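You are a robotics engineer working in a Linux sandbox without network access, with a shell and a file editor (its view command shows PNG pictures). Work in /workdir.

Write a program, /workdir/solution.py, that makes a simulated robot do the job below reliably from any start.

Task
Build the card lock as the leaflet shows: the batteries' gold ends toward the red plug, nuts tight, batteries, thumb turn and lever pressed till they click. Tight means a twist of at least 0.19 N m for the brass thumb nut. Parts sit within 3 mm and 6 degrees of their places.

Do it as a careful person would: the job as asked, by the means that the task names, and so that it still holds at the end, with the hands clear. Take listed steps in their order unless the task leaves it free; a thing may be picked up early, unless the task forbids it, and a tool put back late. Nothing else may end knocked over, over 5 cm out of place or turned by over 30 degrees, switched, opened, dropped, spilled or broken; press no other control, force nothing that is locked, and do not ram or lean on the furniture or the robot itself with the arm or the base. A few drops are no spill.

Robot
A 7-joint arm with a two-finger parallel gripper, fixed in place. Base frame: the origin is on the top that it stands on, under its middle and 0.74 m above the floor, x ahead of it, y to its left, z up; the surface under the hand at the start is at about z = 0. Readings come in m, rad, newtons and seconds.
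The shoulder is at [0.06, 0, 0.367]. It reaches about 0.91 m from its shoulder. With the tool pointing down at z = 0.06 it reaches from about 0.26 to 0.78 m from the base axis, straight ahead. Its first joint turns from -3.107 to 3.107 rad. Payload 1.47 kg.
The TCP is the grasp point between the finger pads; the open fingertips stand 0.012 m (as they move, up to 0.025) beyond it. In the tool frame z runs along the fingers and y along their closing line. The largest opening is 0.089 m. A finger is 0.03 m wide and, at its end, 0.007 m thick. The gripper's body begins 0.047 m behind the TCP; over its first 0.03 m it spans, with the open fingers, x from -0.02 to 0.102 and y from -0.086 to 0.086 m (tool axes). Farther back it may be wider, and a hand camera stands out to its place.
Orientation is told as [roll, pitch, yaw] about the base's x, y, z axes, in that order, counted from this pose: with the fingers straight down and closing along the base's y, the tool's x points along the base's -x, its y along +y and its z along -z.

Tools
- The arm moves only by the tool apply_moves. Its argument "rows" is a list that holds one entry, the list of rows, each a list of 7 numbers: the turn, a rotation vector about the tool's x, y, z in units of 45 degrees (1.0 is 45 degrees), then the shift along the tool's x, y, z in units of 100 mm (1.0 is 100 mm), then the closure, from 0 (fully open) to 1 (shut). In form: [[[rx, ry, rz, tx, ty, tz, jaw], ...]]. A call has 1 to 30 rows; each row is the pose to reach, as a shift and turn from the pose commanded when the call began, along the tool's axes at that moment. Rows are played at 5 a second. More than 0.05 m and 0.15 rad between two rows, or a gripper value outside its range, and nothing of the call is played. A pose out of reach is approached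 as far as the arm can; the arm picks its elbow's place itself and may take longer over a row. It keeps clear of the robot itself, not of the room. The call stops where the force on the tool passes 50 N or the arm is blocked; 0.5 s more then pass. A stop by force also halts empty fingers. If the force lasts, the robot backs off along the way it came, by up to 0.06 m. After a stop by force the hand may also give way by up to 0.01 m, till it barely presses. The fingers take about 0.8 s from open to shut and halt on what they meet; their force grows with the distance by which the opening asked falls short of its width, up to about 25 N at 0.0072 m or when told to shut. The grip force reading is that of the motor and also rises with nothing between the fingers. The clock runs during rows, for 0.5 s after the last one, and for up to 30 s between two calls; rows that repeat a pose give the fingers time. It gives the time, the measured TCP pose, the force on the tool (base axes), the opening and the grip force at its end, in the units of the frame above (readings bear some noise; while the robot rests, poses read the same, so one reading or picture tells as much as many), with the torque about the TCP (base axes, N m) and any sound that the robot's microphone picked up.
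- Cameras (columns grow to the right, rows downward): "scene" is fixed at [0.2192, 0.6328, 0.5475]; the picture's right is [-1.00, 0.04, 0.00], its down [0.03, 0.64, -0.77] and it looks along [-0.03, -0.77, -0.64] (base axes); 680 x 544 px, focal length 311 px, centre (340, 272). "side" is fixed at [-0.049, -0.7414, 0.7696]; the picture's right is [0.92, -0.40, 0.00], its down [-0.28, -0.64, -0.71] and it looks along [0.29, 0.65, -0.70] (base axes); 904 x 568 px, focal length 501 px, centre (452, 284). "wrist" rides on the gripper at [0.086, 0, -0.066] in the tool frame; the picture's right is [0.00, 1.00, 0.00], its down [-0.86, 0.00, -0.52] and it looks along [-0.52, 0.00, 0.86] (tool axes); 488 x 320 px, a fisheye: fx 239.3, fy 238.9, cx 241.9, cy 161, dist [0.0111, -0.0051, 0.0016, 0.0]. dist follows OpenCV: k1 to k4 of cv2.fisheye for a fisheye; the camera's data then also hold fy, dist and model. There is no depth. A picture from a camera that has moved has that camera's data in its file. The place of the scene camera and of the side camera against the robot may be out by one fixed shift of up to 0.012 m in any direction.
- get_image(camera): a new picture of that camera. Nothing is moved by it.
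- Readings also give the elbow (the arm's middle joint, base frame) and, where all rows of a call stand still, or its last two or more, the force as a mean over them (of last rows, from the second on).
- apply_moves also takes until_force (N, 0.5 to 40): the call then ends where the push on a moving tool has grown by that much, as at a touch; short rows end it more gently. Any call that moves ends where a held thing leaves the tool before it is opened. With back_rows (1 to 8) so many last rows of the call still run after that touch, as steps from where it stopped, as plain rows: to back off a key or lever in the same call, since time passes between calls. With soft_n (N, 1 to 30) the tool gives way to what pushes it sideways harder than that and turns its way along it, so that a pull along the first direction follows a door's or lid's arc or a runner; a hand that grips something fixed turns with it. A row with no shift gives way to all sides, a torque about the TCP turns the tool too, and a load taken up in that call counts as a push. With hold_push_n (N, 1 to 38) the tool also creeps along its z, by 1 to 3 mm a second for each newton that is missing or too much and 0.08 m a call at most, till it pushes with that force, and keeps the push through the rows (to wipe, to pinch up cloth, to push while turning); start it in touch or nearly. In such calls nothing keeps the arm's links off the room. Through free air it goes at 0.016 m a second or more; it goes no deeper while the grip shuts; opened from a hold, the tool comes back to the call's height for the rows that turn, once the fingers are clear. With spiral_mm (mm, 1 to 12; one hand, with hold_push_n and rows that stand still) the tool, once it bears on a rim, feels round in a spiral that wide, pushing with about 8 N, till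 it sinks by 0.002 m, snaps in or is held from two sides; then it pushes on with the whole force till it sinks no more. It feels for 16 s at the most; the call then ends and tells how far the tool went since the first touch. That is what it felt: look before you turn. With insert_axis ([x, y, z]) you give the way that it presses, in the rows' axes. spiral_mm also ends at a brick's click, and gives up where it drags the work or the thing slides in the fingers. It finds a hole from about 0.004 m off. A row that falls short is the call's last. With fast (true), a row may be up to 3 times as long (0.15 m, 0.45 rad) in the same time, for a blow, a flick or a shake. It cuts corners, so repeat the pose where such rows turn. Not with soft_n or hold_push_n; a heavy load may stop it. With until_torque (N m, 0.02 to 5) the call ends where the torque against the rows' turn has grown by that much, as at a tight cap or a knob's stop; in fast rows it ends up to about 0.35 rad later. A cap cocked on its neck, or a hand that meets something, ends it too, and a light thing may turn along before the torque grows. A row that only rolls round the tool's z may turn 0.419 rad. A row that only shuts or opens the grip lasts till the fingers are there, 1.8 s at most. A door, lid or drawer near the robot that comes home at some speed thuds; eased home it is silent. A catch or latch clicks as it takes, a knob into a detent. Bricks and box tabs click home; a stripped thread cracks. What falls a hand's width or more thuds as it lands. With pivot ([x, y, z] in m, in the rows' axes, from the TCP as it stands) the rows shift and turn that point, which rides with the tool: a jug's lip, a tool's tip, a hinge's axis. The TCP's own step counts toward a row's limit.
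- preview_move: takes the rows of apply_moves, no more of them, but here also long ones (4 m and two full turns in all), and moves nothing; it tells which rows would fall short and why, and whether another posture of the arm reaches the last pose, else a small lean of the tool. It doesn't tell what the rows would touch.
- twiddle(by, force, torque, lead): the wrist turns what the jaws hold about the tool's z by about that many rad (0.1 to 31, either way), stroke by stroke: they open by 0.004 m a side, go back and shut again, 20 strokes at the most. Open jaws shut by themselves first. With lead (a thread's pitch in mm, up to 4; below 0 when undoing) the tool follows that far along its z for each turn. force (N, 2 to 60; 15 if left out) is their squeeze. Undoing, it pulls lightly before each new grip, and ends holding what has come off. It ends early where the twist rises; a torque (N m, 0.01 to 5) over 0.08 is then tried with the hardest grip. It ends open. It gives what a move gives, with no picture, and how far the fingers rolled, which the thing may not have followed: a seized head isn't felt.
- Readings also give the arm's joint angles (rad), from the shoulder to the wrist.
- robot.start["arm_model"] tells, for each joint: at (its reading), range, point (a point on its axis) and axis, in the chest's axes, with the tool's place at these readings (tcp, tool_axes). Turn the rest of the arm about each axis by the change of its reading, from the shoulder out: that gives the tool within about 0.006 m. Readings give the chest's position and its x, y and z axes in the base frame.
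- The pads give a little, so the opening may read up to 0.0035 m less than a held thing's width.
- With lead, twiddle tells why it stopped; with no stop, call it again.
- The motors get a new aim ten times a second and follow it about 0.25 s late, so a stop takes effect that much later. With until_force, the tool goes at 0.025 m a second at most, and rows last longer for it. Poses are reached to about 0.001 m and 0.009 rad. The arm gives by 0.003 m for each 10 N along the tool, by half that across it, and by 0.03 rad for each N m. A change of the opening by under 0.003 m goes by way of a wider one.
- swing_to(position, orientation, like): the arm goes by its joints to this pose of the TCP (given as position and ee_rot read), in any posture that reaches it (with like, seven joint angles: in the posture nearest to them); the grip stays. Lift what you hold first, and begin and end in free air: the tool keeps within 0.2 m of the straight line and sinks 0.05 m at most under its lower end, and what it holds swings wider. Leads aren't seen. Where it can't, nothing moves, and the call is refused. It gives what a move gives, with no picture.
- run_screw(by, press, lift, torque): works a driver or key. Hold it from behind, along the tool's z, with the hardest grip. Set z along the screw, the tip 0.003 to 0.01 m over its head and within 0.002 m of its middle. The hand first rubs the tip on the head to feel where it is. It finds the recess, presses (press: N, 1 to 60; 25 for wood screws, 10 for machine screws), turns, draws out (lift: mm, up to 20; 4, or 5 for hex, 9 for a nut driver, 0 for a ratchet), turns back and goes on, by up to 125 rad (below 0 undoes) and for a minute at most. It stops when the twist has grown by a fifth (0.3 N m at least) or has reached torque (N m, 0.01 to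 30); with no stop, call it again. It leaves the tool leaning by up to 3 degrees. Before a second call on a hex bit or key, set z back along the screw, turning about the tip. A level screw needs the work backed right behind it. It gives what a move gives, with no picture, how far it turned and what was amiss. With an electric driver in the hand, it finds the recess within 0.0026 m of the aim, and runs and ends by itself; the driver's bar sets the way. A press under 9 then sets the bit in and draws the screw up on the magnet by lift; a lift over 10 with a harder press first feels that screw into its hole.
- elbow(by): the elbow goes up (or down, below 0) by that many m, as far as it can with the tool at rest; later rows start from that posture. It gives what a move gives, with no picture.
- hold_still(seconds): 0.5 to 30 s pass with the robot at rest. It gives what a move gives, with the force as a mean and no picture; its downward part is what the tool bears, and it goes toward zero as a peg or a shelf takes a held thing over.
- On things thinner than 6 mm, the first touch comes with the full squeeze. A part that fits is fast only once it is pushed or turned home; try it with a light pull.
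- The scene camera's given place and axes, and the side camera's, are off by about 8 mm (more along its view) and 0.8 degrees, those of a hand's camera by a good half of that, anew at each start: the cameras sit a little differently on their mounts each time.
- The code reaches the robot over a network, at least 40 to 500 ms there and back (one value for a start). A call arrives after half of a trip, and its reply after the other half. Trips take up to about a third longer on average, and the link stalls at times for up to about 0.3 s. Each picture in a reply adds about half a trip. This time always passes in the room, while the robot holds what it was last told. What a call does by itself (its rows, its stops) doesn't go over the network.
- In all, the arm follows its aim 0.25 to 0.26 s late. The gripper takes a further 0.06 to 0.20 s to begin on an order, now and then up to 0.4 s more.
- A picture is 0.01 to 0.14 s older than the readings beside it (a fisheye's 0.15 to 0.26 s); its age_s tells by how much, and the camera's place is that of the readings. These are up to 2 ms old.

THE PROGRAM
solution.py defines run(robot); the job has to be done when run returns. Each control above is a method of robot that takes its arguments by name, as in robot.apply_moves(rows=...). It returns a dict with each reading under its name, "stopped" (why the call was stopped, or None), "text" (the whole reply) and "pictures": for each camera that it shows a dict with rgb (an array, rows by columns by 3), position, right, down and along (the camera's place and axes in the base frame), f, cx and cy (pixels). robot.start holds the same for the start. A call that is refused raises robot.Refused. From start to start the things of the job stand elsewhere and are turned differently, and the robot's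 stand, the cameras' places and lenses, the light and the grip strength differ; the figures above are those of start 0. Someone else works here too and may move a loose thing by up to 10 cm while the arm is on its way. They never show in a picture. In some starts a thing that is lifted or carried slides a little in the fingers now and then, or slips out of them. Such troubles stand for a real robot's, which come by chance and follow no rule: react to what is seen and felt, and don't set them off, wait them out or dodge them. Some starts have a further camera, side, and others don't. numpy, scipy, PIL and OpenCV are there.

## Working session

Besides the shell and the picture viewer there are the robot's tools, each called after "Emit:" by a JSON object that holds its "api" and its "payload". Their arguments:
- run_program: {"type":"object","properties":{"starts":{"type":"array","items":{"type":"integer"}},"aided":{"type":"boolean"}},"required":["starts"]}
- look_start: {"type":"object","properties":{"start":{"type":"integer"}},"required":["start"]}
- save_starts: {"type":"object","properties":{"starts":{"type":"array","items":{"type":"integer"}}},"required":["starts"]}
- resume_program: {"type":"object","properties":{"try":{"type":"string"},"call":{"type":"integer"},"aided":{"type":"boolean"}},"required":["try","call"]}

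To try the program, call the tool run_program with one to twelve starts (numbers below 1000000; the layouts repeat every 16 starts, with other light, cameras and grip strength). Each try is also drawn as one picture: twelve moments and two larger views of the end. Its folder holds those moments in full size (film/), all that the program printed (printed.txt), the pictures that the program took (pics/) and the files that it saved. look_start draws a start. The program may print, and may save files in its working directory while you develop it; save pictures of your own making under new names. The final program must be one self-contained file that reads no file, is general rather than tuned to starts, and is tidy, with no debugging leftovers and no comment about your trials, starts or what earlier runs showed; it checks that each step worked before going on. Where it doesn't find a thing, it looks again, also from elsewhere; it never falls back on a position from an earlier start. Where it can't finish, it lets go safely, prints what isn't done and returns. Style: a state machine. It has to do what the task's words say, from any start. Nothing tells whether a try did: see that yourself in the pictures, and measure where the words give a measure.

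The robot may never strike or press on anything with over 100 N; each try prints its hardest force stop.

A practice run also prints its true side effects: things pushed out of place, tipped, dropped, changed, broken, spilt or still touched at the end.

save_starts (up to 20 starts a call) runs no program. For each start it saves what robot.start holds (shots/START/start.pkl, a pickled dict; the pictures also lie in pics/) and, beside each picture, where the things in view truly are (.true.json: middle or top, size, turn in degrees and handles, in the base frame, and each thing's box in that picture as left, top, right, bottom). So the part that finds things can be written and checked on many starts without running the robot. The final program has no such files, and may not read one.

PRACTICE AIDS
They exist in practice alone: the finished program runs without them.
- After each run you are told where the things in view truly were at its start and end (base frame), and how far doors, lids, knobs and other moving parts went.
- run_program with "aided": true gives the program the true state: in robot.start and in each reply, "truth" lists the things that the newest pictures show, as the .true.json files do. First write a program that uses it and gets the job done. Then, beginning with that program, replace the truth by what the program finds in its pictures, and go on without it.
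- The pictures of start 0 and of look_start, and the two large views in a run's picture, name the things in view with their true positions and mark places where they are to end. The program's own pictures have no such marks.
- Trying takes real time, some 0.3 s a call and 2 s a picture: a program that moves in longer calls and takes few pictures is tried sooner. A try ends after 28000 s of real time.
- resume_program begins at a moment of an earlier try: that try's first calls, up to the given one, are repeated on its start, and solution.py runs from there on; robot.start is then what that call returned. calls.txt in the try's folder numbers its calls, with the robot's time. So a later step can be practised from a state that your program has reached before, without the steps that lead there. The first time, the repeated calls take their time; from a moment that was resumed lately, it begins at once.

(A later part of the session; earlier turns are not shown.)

```bash
cd /workdir/dev; cat p3_kin.py p4_arm.py; cat p0_head.py
```

```text
# ---------------------------------------------------------------- the robot's body

SHOULDER = np.array([0.06, 0.0, 0.367])
UPPER_ARM = np.array([0.0525, 0.0, 0.293])
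FOREARM = np.array([-0.0775, 0.0, 0.3425])
WRIST_TO_TCP = np.array([-0.076, 0.0, 0.247])
JOINT_LOW = np.array([-2.9, -1.5, -2.9, 0.6, -2.98, -1.2, -2.95])
JOINT_HIGH = np.array([2.9, 1.9, 2.9, 3.1, 2.98, 2.0, 2.95])
WIDEST = 0.0887
# The robot's plate, its foot, its column with the margin that the robot keeps from it, and the post behind.
STAND = [box(0, 43, 277, 347, 68, 102), drum(0, 0, 226, 0, 70), drum(60, 0, 142, 100, 430), drum(-90, 170, 90, 100, 1500)]


def about(axis, angles):
    """Rotation matrices about the y (1) or the z axis (2)."""
    c, s = np.cos(angles), np.sin(angles)
    R = np.zeros(np.shape(angles) + (3, 3))
    i, j = (axis + 1) % 3, (axis + 2) % 3
    R[..., axis, axis], R[..., i, i], R[..., j, j], R[..., j, i], R[..., i, j] = 1, c, c, s, -s
    return R


def links(q):
    """For rows of joint angles: the elbow, the wrist, the forearm's axes and the tool's pose."""
    upper = about(2, q[:, 0]) @ about(1, q[:, 1]) @ about(2, q[:, 2])
    fore = upper @ about(1, q[:, 3])
    hand = fore @ about(2, q[:, 4]) @ about(1, q[:, 5])
    elbow = SHOULDER + upper @ UPPER_ARM
    wrist = elbow + fore @ FOREARM
    T = np.tile(np.eye(4), (len(q), 1, 1))
    T[:, :3, :3], T[:, :3, 3] = hand @ about(2, q[:, 6] + PI), wrist + hand @ WRIST_TO_TCP
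    return elbow, wrist, fore, T


def postures(T):
    """The joint angles that give this tool pose, one row for each of many places of the elbow."""
    def axes(a, b):
        return np.stack([a, b, np.cross(a, b)], -1)

    q7 = np.tile(np.linspace(JOINT_LOW[6], JOINT_HIGH[6], 170), 2)
    side = np.repeat([1.0, -1.0], len(q7) // 2)
    hand = T[:3, :3] @ about(2, -q7 - PI)
    reach = T[:3, 3] - hand @ WRIST_TO_TCP - SHOULDER
    bend = (norm(reach) ** 2 - UPPER_ARM @ UPPER_ARM - FOREARM @ FOREARM) / (2 * norm(UPPER_ARM) * norm(FOREARM))
    q4 = np.arccos(bend.clip(-1, 1)) + np.arctan2(*UPPER_ARM[::2]) - np.arctan2(*FOREARM[::2])
    own_line, own_forearm = unit(UPPER_ARM + about(1, q4) @ FOREARM), about(1, q4)[:, :, 2]
    along = (own_line * own_forearm).sum(1)
    own_aside = own_forearm - along[:, None] * own_line
    line, hinge = unit(reach), hand[:, :, 1]
    slant = (line * hinge).sum(1)
    square = hinge - slant[:, None] * line
    swivel = -along * slant / (norm(own_aside) * norm(square) + 1e-12)
    aside = (swivel[:, None] * unit(square)
             + (side * np.sqrt(1 - swivel.clip(-1, 1) ** 2))[:, None] * np.cross(line, unit(square)))
    upper = axes(line, aside) @ axes(own_line, unit(own_aside)).transpose(0, 2, 1)
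    wrist = (upper @ about(1, q4)).transpose(0, 2, 1) @ hand
    q = np.stack([np.arctan2(upper[:, 1, 2], upper[:, 0, 2]), np.arccos(upper[:, 2, 2].clip(-1, 1)),
                  np.arctan2(upper[:, 2, 1], -upper[:, 2, 0]), q4, np.arctan2(-wrist[:, 0, 1], wrist[:, 1, 1]),
                  np.arctan2(-wrist[:, 2, 0], wrist[:, 2, 2]), q7], 1)[(abs(bend) < 1) & (abs(swivel) < 1)]
    mirrored = q.copy()
    mirrored[:, [0, 2]], mirrored[:, 1] = wrap(q[:, [0, 2]] + PI), -q[:, 1]
    q = np.vstack([q, mirrored])
    return q[((q >= JOINT_LOW) & (q <= JOINT_HIGH)).all(1)]


def strain(q):
    """How far postures are from the plain one, with the elbow up and the joints clear of their ends."""
    room = np.minimum(q - JOINT_LOW, JOINT_HIGH - q)
    return 0.6 * abs(q[:, 2]) + 0.4 * abs(q[:, 4]) + (1 - room / [.3, .3, .3, .1, .3, .3, .4]).clip(0).sum(1) * 0.5


def fingertip(width):
    """How far the fingertips stand beyond the TCP at this opening."""
    return np.sqrt(0.055 ** 2 - (width / 2 - 0.0089) ** 2) - 0.030


def finger_balls(width):
    """The fingers as balls, in the tool's frame."""
    pad, tip = width / 2 / MM, fingertip(width) / MM
    rows = [(x, pad + 3.5, tip - back, 3.5) for x in (-13, -6.5, 0, 6.5, 13) for back in (3.5, 12)]
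    rows += [(x, pad + 6, tip - back, 6) for x in (-10, 0, 10) for back in (22, 32)]
    rows += [(x, pad + 10, tip - 46, 10) for x in (-6, 6)] + [(x, pad + 26, tip - 61, 16) for x in (-4, 4)]
    bulge = np.arcsin((pad - 8.9) / 55) + 0.33
    rows += [(0, (pad + 26 + 35) / 2, (tip - 61 - 91) / 2, 20)] + [(x, 35 + 51 * np.sin(bulge), 51 * np.cos(bulge) - 91, 9) for x in (-6, 6)]
    return np.vstack([rows, np.array(rows) * [1, -1, 1, 1]]) * MM


BODY_BALLS = np.array([(0, 20, -70, 20), (0, -20, -70, 20), (0, 18, -107, 36), (0, -18, -107, 36), (0, 0, -140, 45),
                       (0, 0, -180, 45), (0, 0, -225, 50), (-48, 0, -120, 25), (-48, 0, -145, 25), (93, 0, -79, 25),
                       (65, 0, -108, 15), (0, 46, -145, 38), (0, -46, -145, 38)]) * MM


def hand_balls(width):
    return np.vstack([finger_balls(width), BODY_BALLS])


def balls_at(T, balls):
    """The balls carried by one pose or by a stack of them."""
    centres = carry(T, balls[:, :3])
    return np.concatenate([centres, np.broadcast_to(balls[:, 3:], centres.shape[:-1] + (1,))], -1)


def arm_balls(q):
    """The forearm and the wrist as balls, for rows of joint angles."""
    elbow, wrist, fore, _ = links(q)
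    centres = np.stack([elbow, wrist - 0.24 * fore[:, :, 2], wrist - 0.16 * fore[:, :, 2],
                        wrist - 0.08 * fore[:, :, 2], wrist], 1)
    sizes = np.broadcast_to(np.array([0.07, 0.05, 0.05, 0.055, 0.06])[:, None], (len(q), 5, 1))
    return np.concatenate([centres, sizes], -1)


class Space:
    """The postures and the ways that are open to the arm among some solids; the hand and its load are given as balls.
    Shunned postures are those that the robot has refused or failed to work from."""

    TRAVEL = np.array([1, 1.5, 0.7, 1.5, 0.4, 0.5, 0.2])
    MARGIN = 0.022

    def __init__(self, balls, solids, shunned):
        self.balls, self.solids, self.shunned = balls, solids, np.reshape(shunned, (-1, 7))

    def gaps(self, q):
        """For rows of joint angles: the least gap to the robot's own body, and that to the solids."""
        moving = np.concatenate([balls_at(links(q)[3], self.balls), arm_balls(q)], 1)
        housing = SHOULDER + 0.05 * about(2, q[:, 0])[:, :, 1]
        own = (norm(moving[..., :3] - housing[:, None]) - moving[..., 3]).min(1) - 0.078
        return np.minimum(own, clearance(moving, STAND)), clearance(moving, self.solids)

    def is_shunned(self, q):
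        return (abs(q[:, None] - self.shunned).max(-1) < 0.2).any(1)

    def posture(self, T, near=None, pull=3.0, margin=0.002, unlike=()):
        """The easiest clear posture for this pose, drawn toward a given one and unlike some others, and its cost."""
        q = postures(T)
        q = q[~self.is_shunned(q) & (abs(q[:, None] - np.reshape(unlike, (-1, 7))).max(-1) > 0.5).all(1)]
        costs = strain(q) + (0 if near is None else pull * norm(q - near))
        order = np.argsort(costs)
        for batch in (order[:6], order[6::3]):
            if len(batch):
                own, _ = Space(self.balls, [], []).gaps(q[batch])
                good = (own > margin) & (clearance(arm_balls(q[batch]), self.solids) > 0.015)
                if good.any():
                    return q[batch[good.argmax()]], costs[batch[good.argmax()]]
        return None, np.inf

    def is_clear(self, a, b):
        """Whether the straight way in joint space keeps clear; close to its ends it may be as tight as they are."""
        count = int(norm((b - a) * [1, 1, 0.7, 0.8, 0.4, 0.5, 0.3]) / 0.03) + 3
        q = a + np.linspace(0, 1, count)[:, None] * (b - a)
        if (links(q)[3][:, 2, 2] > -0.35).any() or (self.is_shunned(q) & (abs(q - a).max(1) > 0.3)).any():
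            return False
        eased = 0.002 * np.arange(count)
        return all((gap > np.minimum(wanted, np.minimum(gap[0] + eased, gap[-1] + eased[::-1]) - 0.004)).all()
                   for gap, wanted in zip(self.gaps(q), (0.01, self.MARGIN)))

    def stations(self, start, goal):
        """Postures above the two ends and between them, and a few in the open."""
        wishes = []
        for q, T in zip((start, goal), links(np.array([start, goal]))[3]):
            out = (T[:3, 3] - SHOULDER) * [1, 1, 0]
            spans = {0, *np.clip(0.33 - norm(out), -np.array((0.02, 0.05, 0.1, 1)), (0.02, 0.05, 0.1, 1))}
            wishes += [(shifted(T, rise * UP + span * unit(out)), q) for rise in (0, 0.03, 0.08, 0.16, 0.26) for span in spans]
        for q in (start + share * (goal - start) for share in (0.25, 0.5, 0.75)):
            T = links(q[None])[3][0]
            wishes += [(shifted(T, (height - T[2, 3]) * UP), q) for height in (0.16, 0.25, 0.35)]
        for azimuth, height, roll in itertools.product((-1.0, 0.0, 1.0), (0.2, 0.33), (-2, 0, 2)):
            wishes.append((flat(0.06, 0, height, azimuth) @ flat(0.33, 0, 0, PI + roll) @ FINGERS_DOWN, None))
        found = [self.posture(T, q, margin=0.012)[0] for T, q in wishes]
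        return np.reshape([q for q in found if q is not None], (-1, 7))

    def scatter(self, start, goal, rng):
        """Random postures round the straight way, most of them near its ends."""
        shares = rng.uniform(-0.5, 1.5, (400, 1)).clip(0, 1)
        q = start + shares * (goal - start) + rng.normal(size=(400, 7)) * rng.uniform(0.05, 0.4, (400, 1))
        return q[((q > JOINT_LOW) & (q < JOINT_HIGH)).all(1)]

    def route(self, start, goal):
        """Postures that lead from start to goal on clear straight ways, or None."""
        if self.is_clear(start, goal):
            return [goal]
        nodes, verdicts, rng = np.array([start, goal]), {}, np.random.default_rng(0)
        for attempt in range(4):
            more = self.scatter(start, goal, rng) if attempt else self.stations(start, goal)
            own, other = self.gaps(more)
            nodes = np.vstack([nodes, more[(own > 0.012) & (other > self.MARGIN) & ~self.is_shunned(more)][:80]])
            lengths = norm((nodes[:, None] - nodes) * self.TRAVEL) + 0.25
            for (i, j), clear in verdicts.items():
                lengths[i, j] = lengths[j, i] = lengths[i, j] if clear else np.inf
            for _ in range(250):
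                total, before = dijkstra(lengths, indices=1, return_predecessors=True)
                if not np.isfinite(total[0]):
                    break
                path = [0]
                while path[-1] != 1:
                    path.append(before[path[-1]])
                for i, j in zip(path, path[1:]):
                    verdicts[i, j] = verdicts.get((i, j)) or self.is_clear(nodes[i], nodes[j])
                    if not verdicts[i, j]:
                        lengths[i, j] = lengths[j, i] = np.inf
                        break
                else:
                    return list(nodes[path[1:]])
        return None


# ---------------------------------------------------------------- driving the arm

class Setback(Exception):
    """A move or a check didn't work out."""


class OutOfReach(Setback):
    """The arm couldn't follow a straight move from its present posture."""


class Arm:
    """The robot's controls in terms of poses. `aim` is the pose commanded, `at` the pose measured."""

    def __init__(self, robot):
        self.robot, self.jaw, self.has_clicked = robot, 0.0, False
        self.note(robot.start)
        self.aim = self.at.copy()

    def note(self, reply):
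        self.at, self.q = tool_pose(reply), np.array(reply["joint angles"])
        self.width, self.force = reply["grip_width"], np.array(reply["ft_force"])
        self.stopped = reply["stopped"] or ""
        self.fell_short = any("out of reach" in name for name in reply)
        for sound in re.findall("snap|click|pop", str(reply.get("heard"))):
            self.has_clicked = sound != "pop"

    def call(self, control, **arguments):
        self.note(getattr(self.robot, control)(**arguments))
        if self.stopped or self.fell_short:
            self.aim = self.at.copy()
        if "left the tool" in self.stopped:
            raise Setback("the part slipped out of the fingers")
        if self.fell_short:
            raise OutOfReach("a pose was out of reach")

    def move(self, T, step=0.015, rest=1, **options):
        """Goes straight to the pose; tells whether it got there without a stop."""
        way = inverse(self.aim) @ T
        turn, shift = turn_of(way), way[:3, 3]
        count = max(1, int(np.ceil(max(norm(shift) / step, norm(turn) / 0.1))))
        done = min(count, 30 - rest)
        rows = [[*(turn * k / count / (PI / 4)).tolist(), *(shift * k / count / 0.1).tolist(), self.jaw]
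                for k in range(1, done + 1)]
        self.call("apply_moves", rows=[rows + rows[-1:] * rest], **options)
        if self.stopped:
            return False
        self.aim = self.aim @ pose(shift * done / count, turn * done / count)
        return done == count or self.move(T, step, rest, **options)

    def must_move(self, T, **options):
        if not self.move(T, **options):
            raise Setback(f"the hand was stopped: {self.stopped}")

    def rise(self, height, **options):
        self.must_move(shifted(self.aim, UP * height), **options)

    def retreat(self, distance):
        """Backs off along the fingers or, where that can't be done, upward."""
        for way in (-self.aim[:3, 2], UP):
            with suppress(OutOfReach):
                if self.move(shifted(self.aim, way * distance), 0.008, until_force=10.0):
                    return

    def push(self, T, force, step=0.0015):
        """Goes toward the pose until the push has grown to this force, and then stops leaning."""
        if self.move(T, step, until_force=force) and norm((self.aim - self.at)[:3, 3]) > 0.002:
            self.move(self.at)

    def corrected(self, T, gain=0.8):
        """The pose to command for T, given how far the hand now lies off its aim."""
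        off = inverse(self.at) @ self.aim
        return T @ pose(gain * off[:3, 3].clip(-0.003, 0.003), gain * turn_of(off).clip(-0.02, 0.02))

    def swing(self, q):
        """Goes to a posture close by; tells whether the robot agreed to."""
        T = links(q[None])[3][0]
        try:
            self.call("swing_to", position=T[:3, 3].tolist(), orientation=angles_of(T).tolist(), like=q.tolist())
        except self.robot.Refused:
            return False
        if self.stopped:
            raise Setback(f"the arm was stopped: {self.stopped}")
        self.aim = T
        return True

    def open_to(self, width):
        jaw = float(np.clip(1 - width / WIDEST, 0, 1))
        if jaw != self.jaw:
            self.jaw = jaw
            self.move(self.aim)

    def screw(self, torque):
        """Turns what is between the fingers for a while; tells whether the twist has reached the torque."""
        self.call("twiddle", by=31.0, force=15.0, torque=torque, lead=1.0)
        self.aim, self.jaw = self.at.copy(), 1 - self.width / WIDEST
        if self.width < 0.015:
            raise Setback("the fingers lost what they were turning")
        return "torque asked for" in self.stopped

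    def picture(self):
        self.call("hold_still", seconds=0.5)
        return self.robot.get_image(camera="wrist")["pictures"]["wrist"]["rgb"]
"""Builds the card lock: a state machine that finds, fetches, fits and checks each part in the leaflet's order."""
import itertools
import re
from collections import namedtuple
from contextlib import suppress
from functools import cached_property

import cv2
import numpy as np
from scipy import ndimage
from scipy.sparse.csgraph import dijkstra
from scipy.spatial import ConvexHull
from scipy.spatial.transform import Rotation

MM = 1e-3
PI = np.pi
UP = np.array([0.0, 0.0, 1.0])


# ---------------------------------------------------------------- poses (4 x 4 matrices)

def pose(shift=(0, 0, 0), turn=(0, 0, 0)):
    """The pose with this origin and this rotation vector."""
    T = np.eye(4)
    T[:3, :3] = cv2.Rodrigues(np.array(turn, float))[0]
    T[:3, 3] = shift
    return T


def flat(x, y, z=0.0, yaw=0.0):
    return pose((x, y, z), (0, 0, yaw))


def inverse(T):
    out = np.eye(4)
    out[:3, :3] = T[:3, :3].T
    out[:3, 3] = -T[:3, :3].T @ T[:3, 3]
    return out


def carry(T, points):
    """The points as moved by a pose, or by each of a stack of poses."""
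    return np.asarray(points) @ np.swapaxes(T[..., :3, :3], -1, -2) + (T[:3, 3] if T.ndim == 2 else T[..., None, :3, 3])


def turned_about(point, turn):
    return pose(point, turn) @ pose(-np.array(point))


def turn_between(a, b):
    """The shortest turn from one direction to another."""
    axis = np.cross(a, b) + (1e-12, 0, 0)
    return axis / norm(axis) * np.arctan2(norm(axis), np.dot(a, b))


def shifted(T, by):
    out = T.copy()
    out[:3, 3] += by
    return out


def turn_of(T):
    return Rotation.from_matrix(T[:3, :3]).as_rotvec()


def yaw_of(T):
    return np.arctan2(T[1, 0], T[0, 0])


def tilt_of(T):
    return np.arccos(np.clip(T[..., 2, 2], -1, 1))


def wrap(angle, period=2 * PI):
    return (angle + period / 2) % period - period / 2


def norm(vectors):
    return np.linalg.norm(vectors, axis=-1)


def unit(vectors):
    return vectors / (norm(vectors)[..., None] + 1e-12)


FINGERS_DOWN = np.diag([-1.0, 1.0, -1.0, 1.0])


def tool_pose(reading):
    T = np.eye(4)
    T[:3, :3] = Rotation.from_euler("xyz", reading["ee_rot"]).as_matrix()
    T[:3, 3] = reading["position"]
    return T @ FINGERS_DOWN


def angles_of(T):
    return Rotation.from_matrix((T @ FINGERS_DOWN)[:3, :3]).as_euler("xyz")
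```

```bash
cd /workdir/dev; cat p1_shapes.py p1_parts.py; cat t71.py; cat sn.py; cat dbg.py
```

```text
# ---------------------------------------------------------------- shapes

CUBE = np.array(list(itertools.product((-1, 0, 1), repeat=3)))


class Solid:
    """A box, or a cylinder about its own z. `edges` names those that show in a picture: top, sides, bottom."""

    def __init__(self, T, half, is_round=False, paint=None, edges=""):
        self.T, self.back, self.half = T, inverse(T), np.array(half, float)
        self.is_round, self.paint, self.edges = is_round, paint, edges

    def placed(self, T):
        return Solid(T @ self.T, self.half, self.is_round, self.paint, self.edges)

    def distance(self, points):
        """Signed distances from its surface."""
        p = abs(carry(self.back, points))
        if self.is_round:
            d = np.stack([norm(p[..., :2]), p[..., 2]], -1) - self.half[1:]
        else:
            d = p - self.half
        return norm(np.maximum(d, 0)) + np.minimum(d.max(-1), 0)

    def entry(self, eye, points, shrink=0.0):
        """How far along the way from the eye to each point (1 at the point) it is entered; inf where it is missed."""
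        half = self.half - shrink
        start = carry(self.back, eye)
        way = carry(self.back, points) - start + 1e-12
        a, b = (-half - start) / way, (half - start) / way
        near, far = np.minimum(a, b).max(-1), np.maximum(a, b).min(-1)
        if self.is_round:
            square = (way[..., :2] ** 2).sum(-1)
            middle = -(way[..., :2] @ start[:2]) / square
            reach = middle ** 2 - (start[:2] @ start[:2] - half[0] ** 2) / square
            root = np.sqrt(np.maximum(reach, 0))
            near, far = np.maximum(near, middle - root), np.minimum(far, middle + root)
        return np.where((near < far) & (far > 0) & (half.min() > 0), near, np.inf)

    def outline(self, eye, spacing):
        """Points on the edges named, as seen from the eye, and the edges' directions there."""
        hx, hy, hz = self.half
        ex, ey, _ = carry(self.back, eye)

        def spread(half):
            count = int(np.clip(2 * half / spacing, 1, 40))
            return ((np.arange(count) + 1) / (count + 1) * 2 - 1) * half

        rows = []
        for z in [hz] * ("t" in self.edges) + [-hz] * ("b" in self.edges):
            if self.is_round:
                angles = np.linspace(0, 2 * PI, max(8, int(2 * PI * hx / spacing)), endpoint=False)
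                rows += [(hx * c, hx * s, z, -s, c, 0) for c, s in zip(np.cos(angles), np.sin(angles))]
            else:
                rows += [(x, y, z, 1, 0, 0) for y in (-hy, hy) for x in spread(hx)]
                rows += [(x, y, z, 0, 1, 0) for x in (-hx, hx) for y in spread(hy)]
        if "s" in self.edges:
            if self.is_round:
                angles = np.arctan2(ey, ex) + np.array([-1, 1]) * np.arccos(min(1, hx / np.hypot(ex, ey)))
                corners = zip(hx * np.cos(angles), hx * np.sin(angles))
            else:
                corners = [(i * hx, j * hy) for i in (-1, 1) for j in (-1, 1) if (i * ex > hx) != (j * ey > hy)]
            rows += [(x, y, z, 0, 0, 1) for x, y in corners for z in spread(hz)]
        rows = np.array(rows).reshape(-1, 6)
        return carry(self.T, rows[:, :3]), rows[:, 3:] @ self.T[:3, :3].T

    def surface(self, spacing):
        """A grid on its faces: rows of a point, the normal there and the area that the point stands for."""
        counts = np.clip(2 * self.half / spacing, 1 + 3 * self.is_round, 40).astype(int) + 1
        grid = np.array(list(itertools.product(*[np.linspace(-1, 1, count) for count in counts])))
        rows = []
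        for axis, side in itertools.product(range(3), (-1, 1)):
            points = grid[grid[:, axis] == side]
            normals = np.tile(side * np.eye(3)[axis], (len(points), 1))
            if self.is_round:
                points[:, :2] = unit(points[:, :2]) * abs(points[:, :2]).max(1, keepdims=True)
                normals[:, :2] = points[:, :2] * (axis < 2)
            area = np.delete(self.half, axis).prod() * (PI if self.is_round else 4) / len(points)
            rows.append(np.c_[carry(self.T, points * self.half), normals @ self.T[:3, :3].T, np.full(len(points), area)])
        return np.vstack(rows)


Skin = namedtuple("Skin", "points normals areas paints")


def skin_of(solids, spacing):
    """The outer surface of these solids."""
    rows, paints = [], []
    for k, solid in enumerate(solids):
        own = solid.surface(spacing)
        for j, other in enumerate(solids):
            own = own[other.distance(own[:, :3] + 0.1 * MM * own[:, 3:6]) > 0.15 * MM * (j > k)]
        rows.append(own)
        paints += [solid.paint or "mirror"] * len(own)
    rows = np.vstack(rows)
    return Skin(rows[:, :3], rows[:, 3:6], rows[:, 6], np.array(paints))


def box(x, y, length, width, bottom, top, paint=None, edges=""):
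    """An upright box; this and the next two take millimetres."""
    half = np.array([length, width, top - bottom]) * MM / 2
    return Solid(flat(x * MM, y * MM, (bottom + top) * MM / 2), half, False, paint, edges)


def drum(x, y, diameter, bottom, top, paint=None, edges=""):
    half = np.array([diameter, diameter, top - bottom]) * MM / 2
    return Solid(flat(x * MM, y * MM, (bottom + top) * MM / 2), half, True, paint, edges)


def rod(begin, end, diameter, paint=None, edges=""):
    begin, end = np.array(begin) * MM, np.array(end) * MM
    T = pose((begin + end) / 2, turn_between(UP, end - begin))
    return Solid(T, (diameter * MM / 2, diameter * MM / 2, norm(end - begin) / 2), True, paint, edges)


def placed(solids, T):
    return [solid.placed(T) for solid in solids]


def clearance(balls, solids):
    """The least gap between the solids and each set of balls (rows of x, y, z, radius)."""
    gap = np.full(balls.shape[:-2], 1.0)
    low, high = balls.reshape(-1, 4).min(0), balls.reshape(-1, 4).max(0)
    for solid in solids:
        outside = np.maximum(low[:3] - solid.T[:3, 3], solid.T[:3, 3] - high[:3]).clip(0)
        if norm(outside) < norm(solid.half) + high[3] + 0.05:
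            gap = np.minimum(gap, (solid.distance(balls[..., :3]) - balls[..., 3]).min(-1))
    return gap


def hidden(points, eye, solids, shrink=0.3 * MM, depth=1.0):
    """Whether a solid lies on the way from the eye to each point, or on `depth` times that way."""
    covered = np.zeros(points.shape[:-1], bool)
    ways = unit(points - eye)
    for solid in solids:
        centre, size = solid.T[:3, 3] - eye, norm(solid.half - shrink)
        near = ways @ centre > np.sqrt(centre @ centre - size ** 2) if norm(centre) > size else ~covered
        if near.any():
            covered[near] |= solid.entry(eye, points[near], shrink) < depth
    return covered


# ---------------------------------------------------------------- the things of the job
# Each kind is drawn in its own frame, in mm, with z = 0 at its underside. Once fitted, a part's axes are the lock's:
# x runs from the battery end to the hub end, y to the side that the lever points to.

# Where the fingers take a part. At yaw 0 they close along its y; tips is their height and gap their room on each side.
Grip = namedtuple("Grip", "x y yaw width tips gap cost", defaults=(6, 0.0))


class Kind:
    """A sort of thing: what it looks like, the room it takes, how often its shape repeats in a turn, its grips.
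    Its twins are the other poses in which it has much the same colours; in as many rolls about its x it is the same."""

    def __init__(self, name, looks, hull, repeats=1, grips=(), count=1, twins=(), rolls=1):
        self.name, self.looks, self.hull, self.repeats, self.grips, self.count = name, looks, hull, repeats, grips, count
        self.twins = [np.eye(4), *twins]
        self.corners = np.vstack([carry(solid.T, CUBE * solid.half) for solid in looks])
        self.radius, self.height = norm(self.corners[:, :2]).max(), self.corners[:, 2].max()
        self.is_round = looks[0].is_round and repeats > 2
        self.rolls = [turned_about(hull[0].T[:3, 3], (2 * PI * k / rolls, 0, 0)) for k in range(rolls)]

    @cached_property
    def shell(self):
        return skin_of(self.hull, self.radius / 25 + 0.5 * MM)

    @cached_property
    def middle(self):
        return np.average(self.shell.points, 0, self.shell.areas)

    @cached_property
    def facets(self):
        """The normals of its convex hull, each divided by that face's distance from its middle."""
        planes = np.unique(ConvexHull(self.shell.points - self.middle).equations.round(6), axis=0)
        return planes[:, :3] / -planes[:, 3:]

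    def falls_to(self, downs):
        """Let go with these directions of its own pointing down, it topples until those returned do."""
        for _ in range(6):
            downs = self.facets[(downs @ self.facets.T).argmax(-1)]
        return unit(downs)

    @cached_property
    def rests(self):
        """Its directions that point down in the ways that it can lie on the table."""
        return unit(np.unique(self.falls_to(self.facets).round(3), axis=0))

    def standing(self, down):
        """Its pose on the table, with this direction of its own pointing down and its middle over the origin."""
        return pose(UP * ((self.shell.points - self.middle) @ down).max(), turn_between(down, -UP)) @ pose(-self.middle)

    def settled(self, T):
        """The pose that it comes to if it is let go like this over the table."""
        rest = self.standing(self.falls_to(-T[2, :3]))
        turn = turn_between(T[:3, :3] @ rest[2, :3], UP)
        return pose((*carry(T, self.middle)[:2], carry(rest, self.middle)[2]), turn) @ pose(turn=turn_of(T)) @ pose(-self.middle)

    def righted(self, T):
        """The most upright of the poses that are the same as this one."""
        return min((T @ roll for roll in self.rolls), key=tilt_of)


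class Thing:
    """Something in the room; grade tells how good the best view of it was, trust how well it matched there."""

    def __init__(self, kind, T, grade=np.inf, trust=1.0):
        self.kind, self.T, self.grade, self.trust = kind, T, grade, trust
        self.area, self.match, self.visits = 0.0, 0.0, 0

    @property
    def is_sure(self):
        return self.trust > 1.3 - 0.06 * self.visits and self.grade > 2.2

    def looks(self):
        return placed(self.kind.looks, self.T)

    def hull(self):
        return placed(self.kind.hull, self.T)


def pair(size):
    return (-size, size)


def all_round(width, tips):
    return [Grip(0, 0, yaw, width, tips) for yaw in np.arange(12) * PI / 12]


STANDOFFS = ((-3, -17), (-3, 17), (19, 17))
BASE = Kind(
    "lock base",
    [box(0, 0, 360, 100, 0, 45, "wood"), box(0, 0, 312.5, 60.8, 45, 47.5, "plate", "t"),
     drum(100, 0, 22.1, 47, 58.4, "hub", "t"), box(100, 0, 8.1, 8.1, 58.4, 58.4, "dark", "t"), box(50, 0, 7, 4, 47, 86)]
    + [drum(x, 0, 9.6, 47, 70.5) for x in pair(143)] + [drum(x, 0, 5.8, 70.5, 89) for x in pair(143)],
    [box(0, 0, 360, 100, 0, 45), box(0, 0, 410, 30, 0, 6), box(0, 0, 312, 60, 45, 47), drum(100, 0, 22, 47, 58),
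     box(50, 0, 7, 4, 47, 86), box(50, 0, 33, 27, 47, 52)]
    + [drum(x, 0, 9.6, 47, 70.5) for x in pair(143)] + [drum(x, 0, 5.8, 70.5, 89) for x in pair(143)]
    + [drum(x, y, 3, 47, 59) for x, y in STANDOFFS] + [drum(x, 0, 4, 47, 56) for x in (-116, -60)])
LEAFLET_SLOPE = pose(turn=(PI / 3, 0, 0))
LEAFLET = Kind(
    "leaflet", [box(0, 153, 420, 306, -3, 0, "paper").placed(LEAFLET_SLOPE), box(0, 96, 420, 193, 0, 3, "paper")],
    [box(0, 153, 436, 322, -10, 6).placed(LEAFLET_SLOPE), box(0, 96, 426, 199, 0, 5), box(0, 140, 300, 120, 0, 140)])
TRAY = Kind(
    "tray", [box(0, 0, 134, 71, 0, 4, "pine", "t")],
    [box(0, 0, 134, 71, 0, 4)] + [box(x, y, 7, 3, 4, 7) for x in pair(22.5) + pair(59) for y in pair(13.7) + pair(31)], 2)
BLOCK = Kind(
    "spindle's block",
    [box(0, 0, 35.7, 35.7, 0, 18, "pine", "ts"), box(0, 0, 8, 8, 18, 50)],
    [box(0, 0, 36, 36, 0, 19), box(0, 0, 8, 8, 0, 50)], 4)
MOTOR = Kind(
    "motor unit",
    [box(0, 0, 25.8, 41.6, 0, 18, "white", "ts")] + [drum(0, 0, 9, z, z, "dark", "t") for z in (0, 18)]
    + [drum(0, y, 10, 18, 18.7, "steel", "t") for y in pair(13.5)],
    [box(0, 0, 26, 42, 0, 18.5)], 2, [Grip(0, 0, 0, 41.6, 5), Grip(0, 0, PI / 2, 26, 7.5, 6, 0.2)])
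SPINDLE = Kind(
    "spindle", [box(0, 0, 8, 8, 0, 44, "steel", "s"), box(0, 0, 5, 5, 44, 46, "steel")], [box(0, 0, 8, 8, 0, 46)], 4,
    [Grip(0, 0, yaw, 8, 24, 10) for yaw in (0, PI / 2)], rolls=2)
CAM = Kind(
    "cam", [drum(0, 0, 31.8, 0, 11, "brass", "ts")] + [box(0, 0, 8.6, 8.6, z, z, "dark", "t") for z in (0, 11)],
    [drum(0, 0, 32, 0, 11)], 4, all_round(31.8, 2.5), twins=[flat(0, 0, 0, k * PI / 12) for k in range(1, 6)], rolls=2)
BOARD = Kind(
    "reader board",
    [box(0, 0, 34, 46.4, 0, 1.4, "green", "t"), box(0, 0, 16, 18, 1.6, 14, "steel", "t"),
     box(10, -17, 10, 8, 1.6, 7, "white", "t")] + [drum(x - 8, y, 4.5, 1.6, 1.6, None, "t") for x, y in STANDOFFS],
    [box(0, 0, 34, 46, 0, 2), box(0, 0, 16, 18, 0, 14), box(10, -17, 10, 8, 0, 7)], 1,
    [Grip(0, 0, PI / 2, 16, 8.5), Grip(0, 0, 0, 18, 8.5, 6, 0.1)])
HOLDER = Kind(
    "battery holder",
    [box(0, 0, 111.4, 52.3, 0, 2.8, "black", "t"), box(49.8, 0, 5.8, 8.2, 3, 15.6, "red", "t")]
    + [box(x, 0, 2, 52.3, 3, 17, "black", "t") for x in pair(54.7)]
    + [box(x, y, 5.5, 3, 3, 12, "black") for x in (-45, -9, 9, 45) for y in (-24, -6, 6, 24)],
    [box(0, 0, 112, 52, 0, 3), box(0, 0, 23.5, 52, 0, 13)] + [box(x, 0, 14, 52, 0, 16.6) for x in pair(49)], 1,
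    [Grip(0, 0, 0, 52, 1.5)])
BATTERY = Kind(
    "battery", [rod((-24.7, 0, 7), (9.7, 0, 7), 13.6, "blue", "sbt"), rod((9.7, 0, 7), (23.4, 0, 7), 13.6, "brass", "st")],
    [rod((-25, 0, 7), (25, 0, 7), 14)], 1,
    [Grip(0, 0, 0, 14, 4.5), Grip(0, 0, 0, 14, 4.5, 3, 0.5)], 4, rolls=72)
COVER = Kind(
    "cover",
    [box(0, 0, 312, 60, 0, 27, "grey", "t"), box(-60, 0, 89, 43.5, 27, 27, "label", "t"),
     drum(50, 0, 8.6, 27, 27, "dark", "t"), drum(100, 0, 12.5, 27, 27, "dark", "t")]
    + [drum(x, 0, 6.2, 27, 27, "dark", "t") for x in pair(143)],
    [box(0, 0, 312, 60, 0, 27)], 1, [Grip(x, 0, 0, 60, 9, 5, abs(x) / 40) for x in (0, -15, 15)])
NUT = Kind(
    "nut",
    [drum(0, 0, 24.5, 4, 13.7, "brass", "ts"), drum(0, 0, 12.4, 0, 4, "brass")]
    + [drum(0, 0, 5.8, z, z, "dark", "t") for z in (0, 13.7)],
    [drum(0, 0, 24.5, 4, 14), drum(0, 0, 12.5, 0, 4)], 24, all_round(24.5, 3), 2)
THUMB_TURN = Kind(
    "thumb turn", [drum(0, 0, 21.7, 0, 15.5, "steel", "ts"), box(0, 0, 9.4, 30, 15.5, 27, "steel", "t")],
    [drum(0, 0, 22, 0, 15.5), box(0, 0, 9, 32, 15.5, 28.5)], 2, [Grip(0, 0, PI / 2, 9, 16.5, 8)])
LEVER = Kind(
    "lever",
    [drum(0, 0, 24, 0, 38, "steel", "s"), drum(0, 0, 21, 38, 39.7, "steel", "t"),
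     rod((0, 12, 30), (0, 100, 30), 15.8, "steel", "s"), drum(0, 105, 15, 0, 33, "steel")],
    [drum(0, 0, 24, 0, 40), rod((0, 0, 30), (0, 113, 30), 16), drum(0, 105, 16, 10, 32), drum(0, 105, 10, 0, 10)], 1,
    [Grip(0, y, PI / 2, 16, 21, 8, abs(y - 40) / 40) for y in (40, 32, 55)], twins=[flat(0, 0.101, 0, PI), flat(0, 0.004), flat(0, -0.004)])

# The leaflet's steps: a part, its seat on the lock, how far above the seat it first meets the lock (rise) and comes to
# rest (rest), and how it is made fast from there. A part with play on its seat has to be centred to within `leeway`;
# the thumb turn's catch only holds if the cover's hole is centred on the tail pin.
Step = namedtuple("Step", "kind seat rise rest fastening leeway", defaults=(0.0, None, None))
TAIL_PIN = np.array([0.05, 0, 0.047])
STEPS = ([Step(MOTOR, flat(0.05, 0, 0.047), 0.039, leeway=0.0016), Step(SPINDLE, flat(0.1, 0, 0.047), 0.011),
          Step(CAM, flat(0.1, 0, 0.058), 0.035), Step(BOARD, flat(0.008, 0, 0.052), 0.008),
          Step(HOLDER, flat(-0.074, 0, 0.047), 0.009)]
         + [Step(BATTERY, flat(-0.074 + x, y, 0.0507), 0.0135, 0.0047, "press") for x in pair(0.027) for y in pair(0.015)]
         + [Step(COVER, flat(0, 0, 0.047), 0.046, leeway=0.00045)]
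         + [Step(NUT, flat(x, 0, 0.074), 0.0155, 0.0065, "thread") for x in pair(0.143)]
         + [Step(THUMB_TURN, flat(0.05, 0, 0.074), 0.014, 0.001, "push"),
            Step(LEVER, flat(0.1, 0, 0.074), 0.019, 0.001, "push")])
exec(open('/workdir/dev/sn.py').read())
exec(open('/workdir/dev/tw.py').read().split("U=pickle")[0].split("np.set_printoptions")[1].split('\n',1)[1])
exec("def tpose"+open('/workdir/dev/ds.py').read().split("def tpose")[1]); exec(open('/workdir/dev/rp.py').read().split('\n',1)[1])
import os
def snaps(run,name): return sorted(int(f.split('/')[-1].split('_')[0]) for f in glob.glob(f'/workdir/runs/{run}/snap/*_{name}.pkl'))
def full(kind): return [Solid(s.T,s.half,s.is_round,s.paint,'tsb' if s.half[2]>MM else 't') for s in kind.looks]
def report(L):
    out=[];seen=[]
    for m,g in L.all:
        if all(norm(turn_of(inverse(T)@g.T)[:2])>0.3 and abs(tilt_of(T)-tilt_of(g.T))>0.1 or norm((T-g.T)[:3,3])>0.005 for T in seen) or not seen: out.append(f'[{m:.2f} {np.degrees(tilt_of(g.T)):.0f}deg s{g.score:.2f} m{g.fit.match:.2f} d{g.doubt:.2f}]')
        seen.append(g.T)
    return ' '.join(out[:3])
if __name__=='__main__' and 't71' in sys.argv[0]:
  ims=[]
  for run in ('026_start66','026_start67','026_start69','026_start75','026_start76'):
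    cam,V,st=rviews(run)
    for i,v in enumerate(V):
        if v.tag[0]=='after' and V[i-1].tag[0]!='after':
            job=snap(run,max(n for n in snaps(run,'recover') if n<v.index),'recover'); kind=job.part.kind
            old=[u for u in V[:i] if u.tag[0]=='record'][-3:]; new=V[i:i+3]; close=[u for u in V[i+3:i+8] if u.tag[0]=='close']
            t0=time.time()
            E=[Evidence(kind,a,job.scene,b) for a,b in zip(new,old)]+[Evidence(kind,u,job.scene) for u in [V[i+3]]+close]
            tr=min([t for u in close for k,T,t in u.truth if k is kind],key=lambda t:norm(close[0].project(np.array(t['centre']))-(242,130)))
            c=np.array(tr['centre'])
            print(run,kind.name,c*1e3,tr['tilt'],tr['yaw'],f'{time.time()-t0:.1f}s',[[(int(s*1e6),int(norm(m-c)*1e3)) for s,m,r in e.clues() if job.scene.on_table(m,0.005)] for e in E])
            t0=time.time(); L=Locator(kind,c+(0.008,-0.006,0),E[4:],job.scene.hulls(),job.rng); g=L.best([])
            print('   ',(carry(g.T,kind.middle)-c)*1e3,round(np.degrees(yaw_of(g.T))),f'{time.time()-t0:.1f}s',report(L))
"""load the current solution modules + a snapshot"""
import pickle,glob,sys,time
src=''.join(open(f'/workdir/dev/{f}.py').read() for f in 'p0_head p1_shapes p1_parts p3_kin p2_view p2_fit p2_find p2_scene p2_stray p3_plan p4_arm p5_job'.split())
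exec(src)
np.set_printoptions(precision=2,suppress=True,linewidth=200)
from ld import *
from vw import grid,save,gain
_G={k:v for k,v in globals().items() if isinstance(v,Kind) or (isinstance(v,type) and v.__module__==Job.__module__)}
_G.update({f'step{i}':s for i,s in enumerate(STEPS)})
class _U(pickle.Unpickler):
    def persistent_load(s,k): return _G[k]
def snap(run,n,name):
    d,mount,tone,aim,jaw=_U(open(f'/workdir/runs/{run}/snap/{n}_{name}.pkl','rb')).load()
    C=[c for c in calls(run) if c[0]!='state' and isinstance(c[2],dict)]
    class R: start=C[0][2]
    job=Job(R); job.__dict__.update(d); job.camera.mount,job.camera.table_tone=mount,tone
    job.arm.note([c for c in C[:n+1] if 'position' in c[2]][-1][2]); job.arm.aim,job.arm.jaw=aim,jaw
    return job
def vec(T): return np.r_[T[:3,3],turn_of(T)]*1e3


import os as _os, io as _io
_log=open('log.txt','w')
def _say(*a): print(*a,file=_log,flush=True)
_STD={'stopped','text','time','position','ee_rot','ft_force','wrist_torque','grip_width','grip_force','joint angles','elbow',"joints allow a turn about the tool's z of",'chest position','chest axes','truth','pictures','mean force','stops so far'}
_NAMES={'square spindle':SPINDLE,'brass cam':CAM,'motor unit':MOTOR,'reader board':BOARD,'battery holder':HOLDER,'lock cover':COVER,'blue battery':BATTERY,'brass thumb nut':NUT,'thumb turn':THUMB_TURN,'lever handle':LEVER}
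_G={k:v for k,v in globals().items() if isinstance(v,Kind) or (isinstance(v,type) and v.__module__==Job.__module__)}
_G.update({f'step{i}':s for i,s in enumerate(STEPS)})
_IDS={id(v):k for k,v in _G.items()}
class _P(_pickle.Pickler):
    def persistent_id(s,o): return _IDS.get(id(o))
class _U(_pickle.Unpickler):
    def persistent_load(s,k): return _G[k]
def _snapshot(job,n,name):
    d={k:v for k,v in job.__dict__.items() if k not in('arm','camera','views','before','evidence') and not callable(v)}; d['before']=[(q,v and (v.rgb,v.tool)) for q,v in job.before] if name in('recover','survey','begin_hunt') else [(q,None) for q,_ in job.before]; d['_after']=getattr(job.after_take,'__name__',None)
    _os.makedirs('snap',exist_ok=True)
    with open(f'snap/{n}_{name}.pkl','wb') as f: _P(f).dump((d,job.camera.mount,job.camera.table_tone,job.arm.aim,job.arm.jaw))
def run(robot):
    robot=Logged(robot); first=None
    if robot.start['time']>0:
        src,n,first=open('/workdir/dev/resume.txt').read().split()
        start=_pickle.load(open(f'/workdir/runs/{src}/calls.pkl','rb'))[2]
        if 'pictures' not in start or not start['pictures']: start=_pickle.load(open(f'/workdir/runs/{src}/origin.pkl','rb'))
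        _pickle.dump(start,open('origin.pkl','wb'))
        now=robot.start; robot.start=start; job=Job(robot)
        d,job.camera.mount,job.camera.table_tone,job.arm.aim,job.arm.jaw=_U(open(f'/workdir/runs/{src}/snap/{n}_{first}.pkl','rb')).load()
        d['before']=[(q,v and View(job.camera,*v,WIDEST)) for q,v in d['before']]; job.__dict__.update(d); robot.n=int(n); job.arm.call('hold_still',seconds=0.5)
    else: job=Job(robot)
    note=job.arm.note; cur=['']; clock=[0]; t0=_time.time()
    def noted(reply):
        note(reply); a=job.arm; clock[0]=reply['time']
        if cur[0]=='align' and job.held is not None and reply.get('truth'):
            P=a.at@job.held; c=[t for t in reply['truth'] if _NAMES.get(t['name']) is job.part.kind]
            if c: t=min(c,key=lambda t:norm(P[:2,3]-t['centre'][:2])); _say('    inhand',(a.at[:3,:3].T@(np.r_[t['centre'][:2],t['foot_top_z'][0]]-carry(P,(0,0.0505*(job.part.kind is LEVER),0)))*1e3).round(1),'tilt',t['tilt'])
        extra={k:v for k,v in reply.items() if k not in _STD and not k.startswith('stopped in')}
        if cur[0] in _VERBOSE or a.stopped or extra:
            s=f'    #{robot.n} t{reply["time"]:.0f} z{a.at[2,3]*1e3:.1f} F{a.force.round()} w{a.width*1e3:.1f}'
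            if job.target is not None and job.held is not None:
                D=inverse(job.target)@a.at@job.held; s+=f' d{(D[:3,3]*1e3).round(1)} r{(turn_of(D)*1e3).round()}'
            st=a.stopped or ''
            _say(s,'TOUCH' if 'by as much as was asked' in st else st[:150],extra or '')
    job.arm.note=noted
    def wrap_state(name):
        f=getattr(job,name)
        def g(*a,**k):
            cur[0]=name; kind=job.todo[0].kind.name if job.todo else ''; robot.tag=(name,kind,len(job.todo))
            if clock[0]>_LIMIT+(robot.start['time'] if first else 0): print('TIME CAP'); return None
            _say(f'#{robot.n}',name,kind,f't{clock[0]:.0f} r{_time.time()-t0:.0f}'); _snapshot(job,robot.n,name)
            _pickle.dump(('state',{},dict(mount=job.camera.mount,tone=job.camera.table_tone,base=job.scene.base and job.scene.base.T,held=job.held,target=job.target,part=job.part and job.part.T,grasp=job.grasp and tuple(job.grasp),things=[(t.kind.name,t.T,t.grade,t.trust) for t in job.scene.things]),robot.tag,0),robot.f)
            try:
                if name in('approach','set_down') and job.after_take==job.set_down: _say('    pinch',f'w{job.grasp.width*1e3:.0f} cost {job.grasp.cost:.1f} lean',np.degrees([tilt_of(job.source.T@job.grasp.hold@FINGERS_DOWN),tilt_of(job.grasp.landing@job.grasp.hold@FINGERS_DOWN)]).round(),'lands',np.degrees(tilt_of(job.step.kind.righted(job.grasp.landing))).round())
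                return (_HOOK(job,robot,name) if _HOOK else None) or f(*a,**k)
            except Setback as e: _say('  SETBACK',e); raise
        g.__name__=name; setattr(job,name,g)
    for name in _STATES: wrap_state(name)
    ms=job.measure_seat
    def measured(rows):
        c,m=ms(rows); _say('    seat',f'{c:.2f}',job.datum[:3,:3].T@m*1e3,'click',job.arm.has_clicked)
        if job.step.kind in(NUT,THUMB_TURN):
            fit=refine(COVER.looks[:2],job.datum@flat(0,0,.047),[v for _,v,_ in rows],ON_SEAT,(3,2,1.5,1.5)); _say('    cover',(carry(inverse(job.datum)@fit.T,(.05,0,0))[:2]-(.05,0))*1e3)
        return c,m
    job.measure_seat=measured
    best,weigh=Locator.best,Locator.weigh
    def _weigh(L,*a): g=weigh(L,*a); L.__dict__.setdefault('log',[]).append(g); return g
    def _best(L,*a):
        g=best(L,*a); c=carry(g.T,L.kind.middle); B=inverse(job.scene.base.T); d=lambda g:f'[{np.degrees(tilt_of(g.T)):.0f}d v{g.votes*1e6:.0f} e{g.edges:.0f} c{g.certainty:.2f} d{g.doubt:.2f}]'
        tr=[t for t in robot.truth or [] if _NAMES.get(t['name']) is L.kind]; t=min(tr,key=lambda t:norm(L.point-t['centre']),default=None)
        other=max([h for h in L.log if abs(tilt_of(h.T)-tilt_of(g.T))>0.3],key=lambda h:h.votes/max(abs(g.votes),1e-6)+.8*h.edges/max(abs(g.edges),1)-h.doubt,default=None)
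        lo,hi=carry(g.T,L.kind.shell.points).min(0),carry(g.T,L.kind.shell.points).max(0)
        _say('    found',d(g),(carry(B,c)*1e3).round(),'n',len(L.evidence),'next',other and d(other),'TRUE' if t else '',t and (t['tilt'],((lo+hi)/2-t['centre']).round(4)*1e3))
        return g
    Locator.best,Locator.weigh=_best,_weigh
    if first: job.after_take=getattr(job,job._after or 'bring'); job.find_lock=getattr(job,first)
    if _os.path.exists('/workdir/dev/exp.py') and first: exec(open('/workdir/dev/exp.py').read(),{**globals(),**locals()}); return
    job.run()
_STATES='find_lock calibrate record survey start_afresh choose approach take set_down bring align lower insert centre tighten release press verify regrip begin_hunt hunt inspect recover finish'.split()
_LIMIT=2600
_VERBOSE=('insert','centre','release','press','tighten','regrip')
_HOOK=None
```

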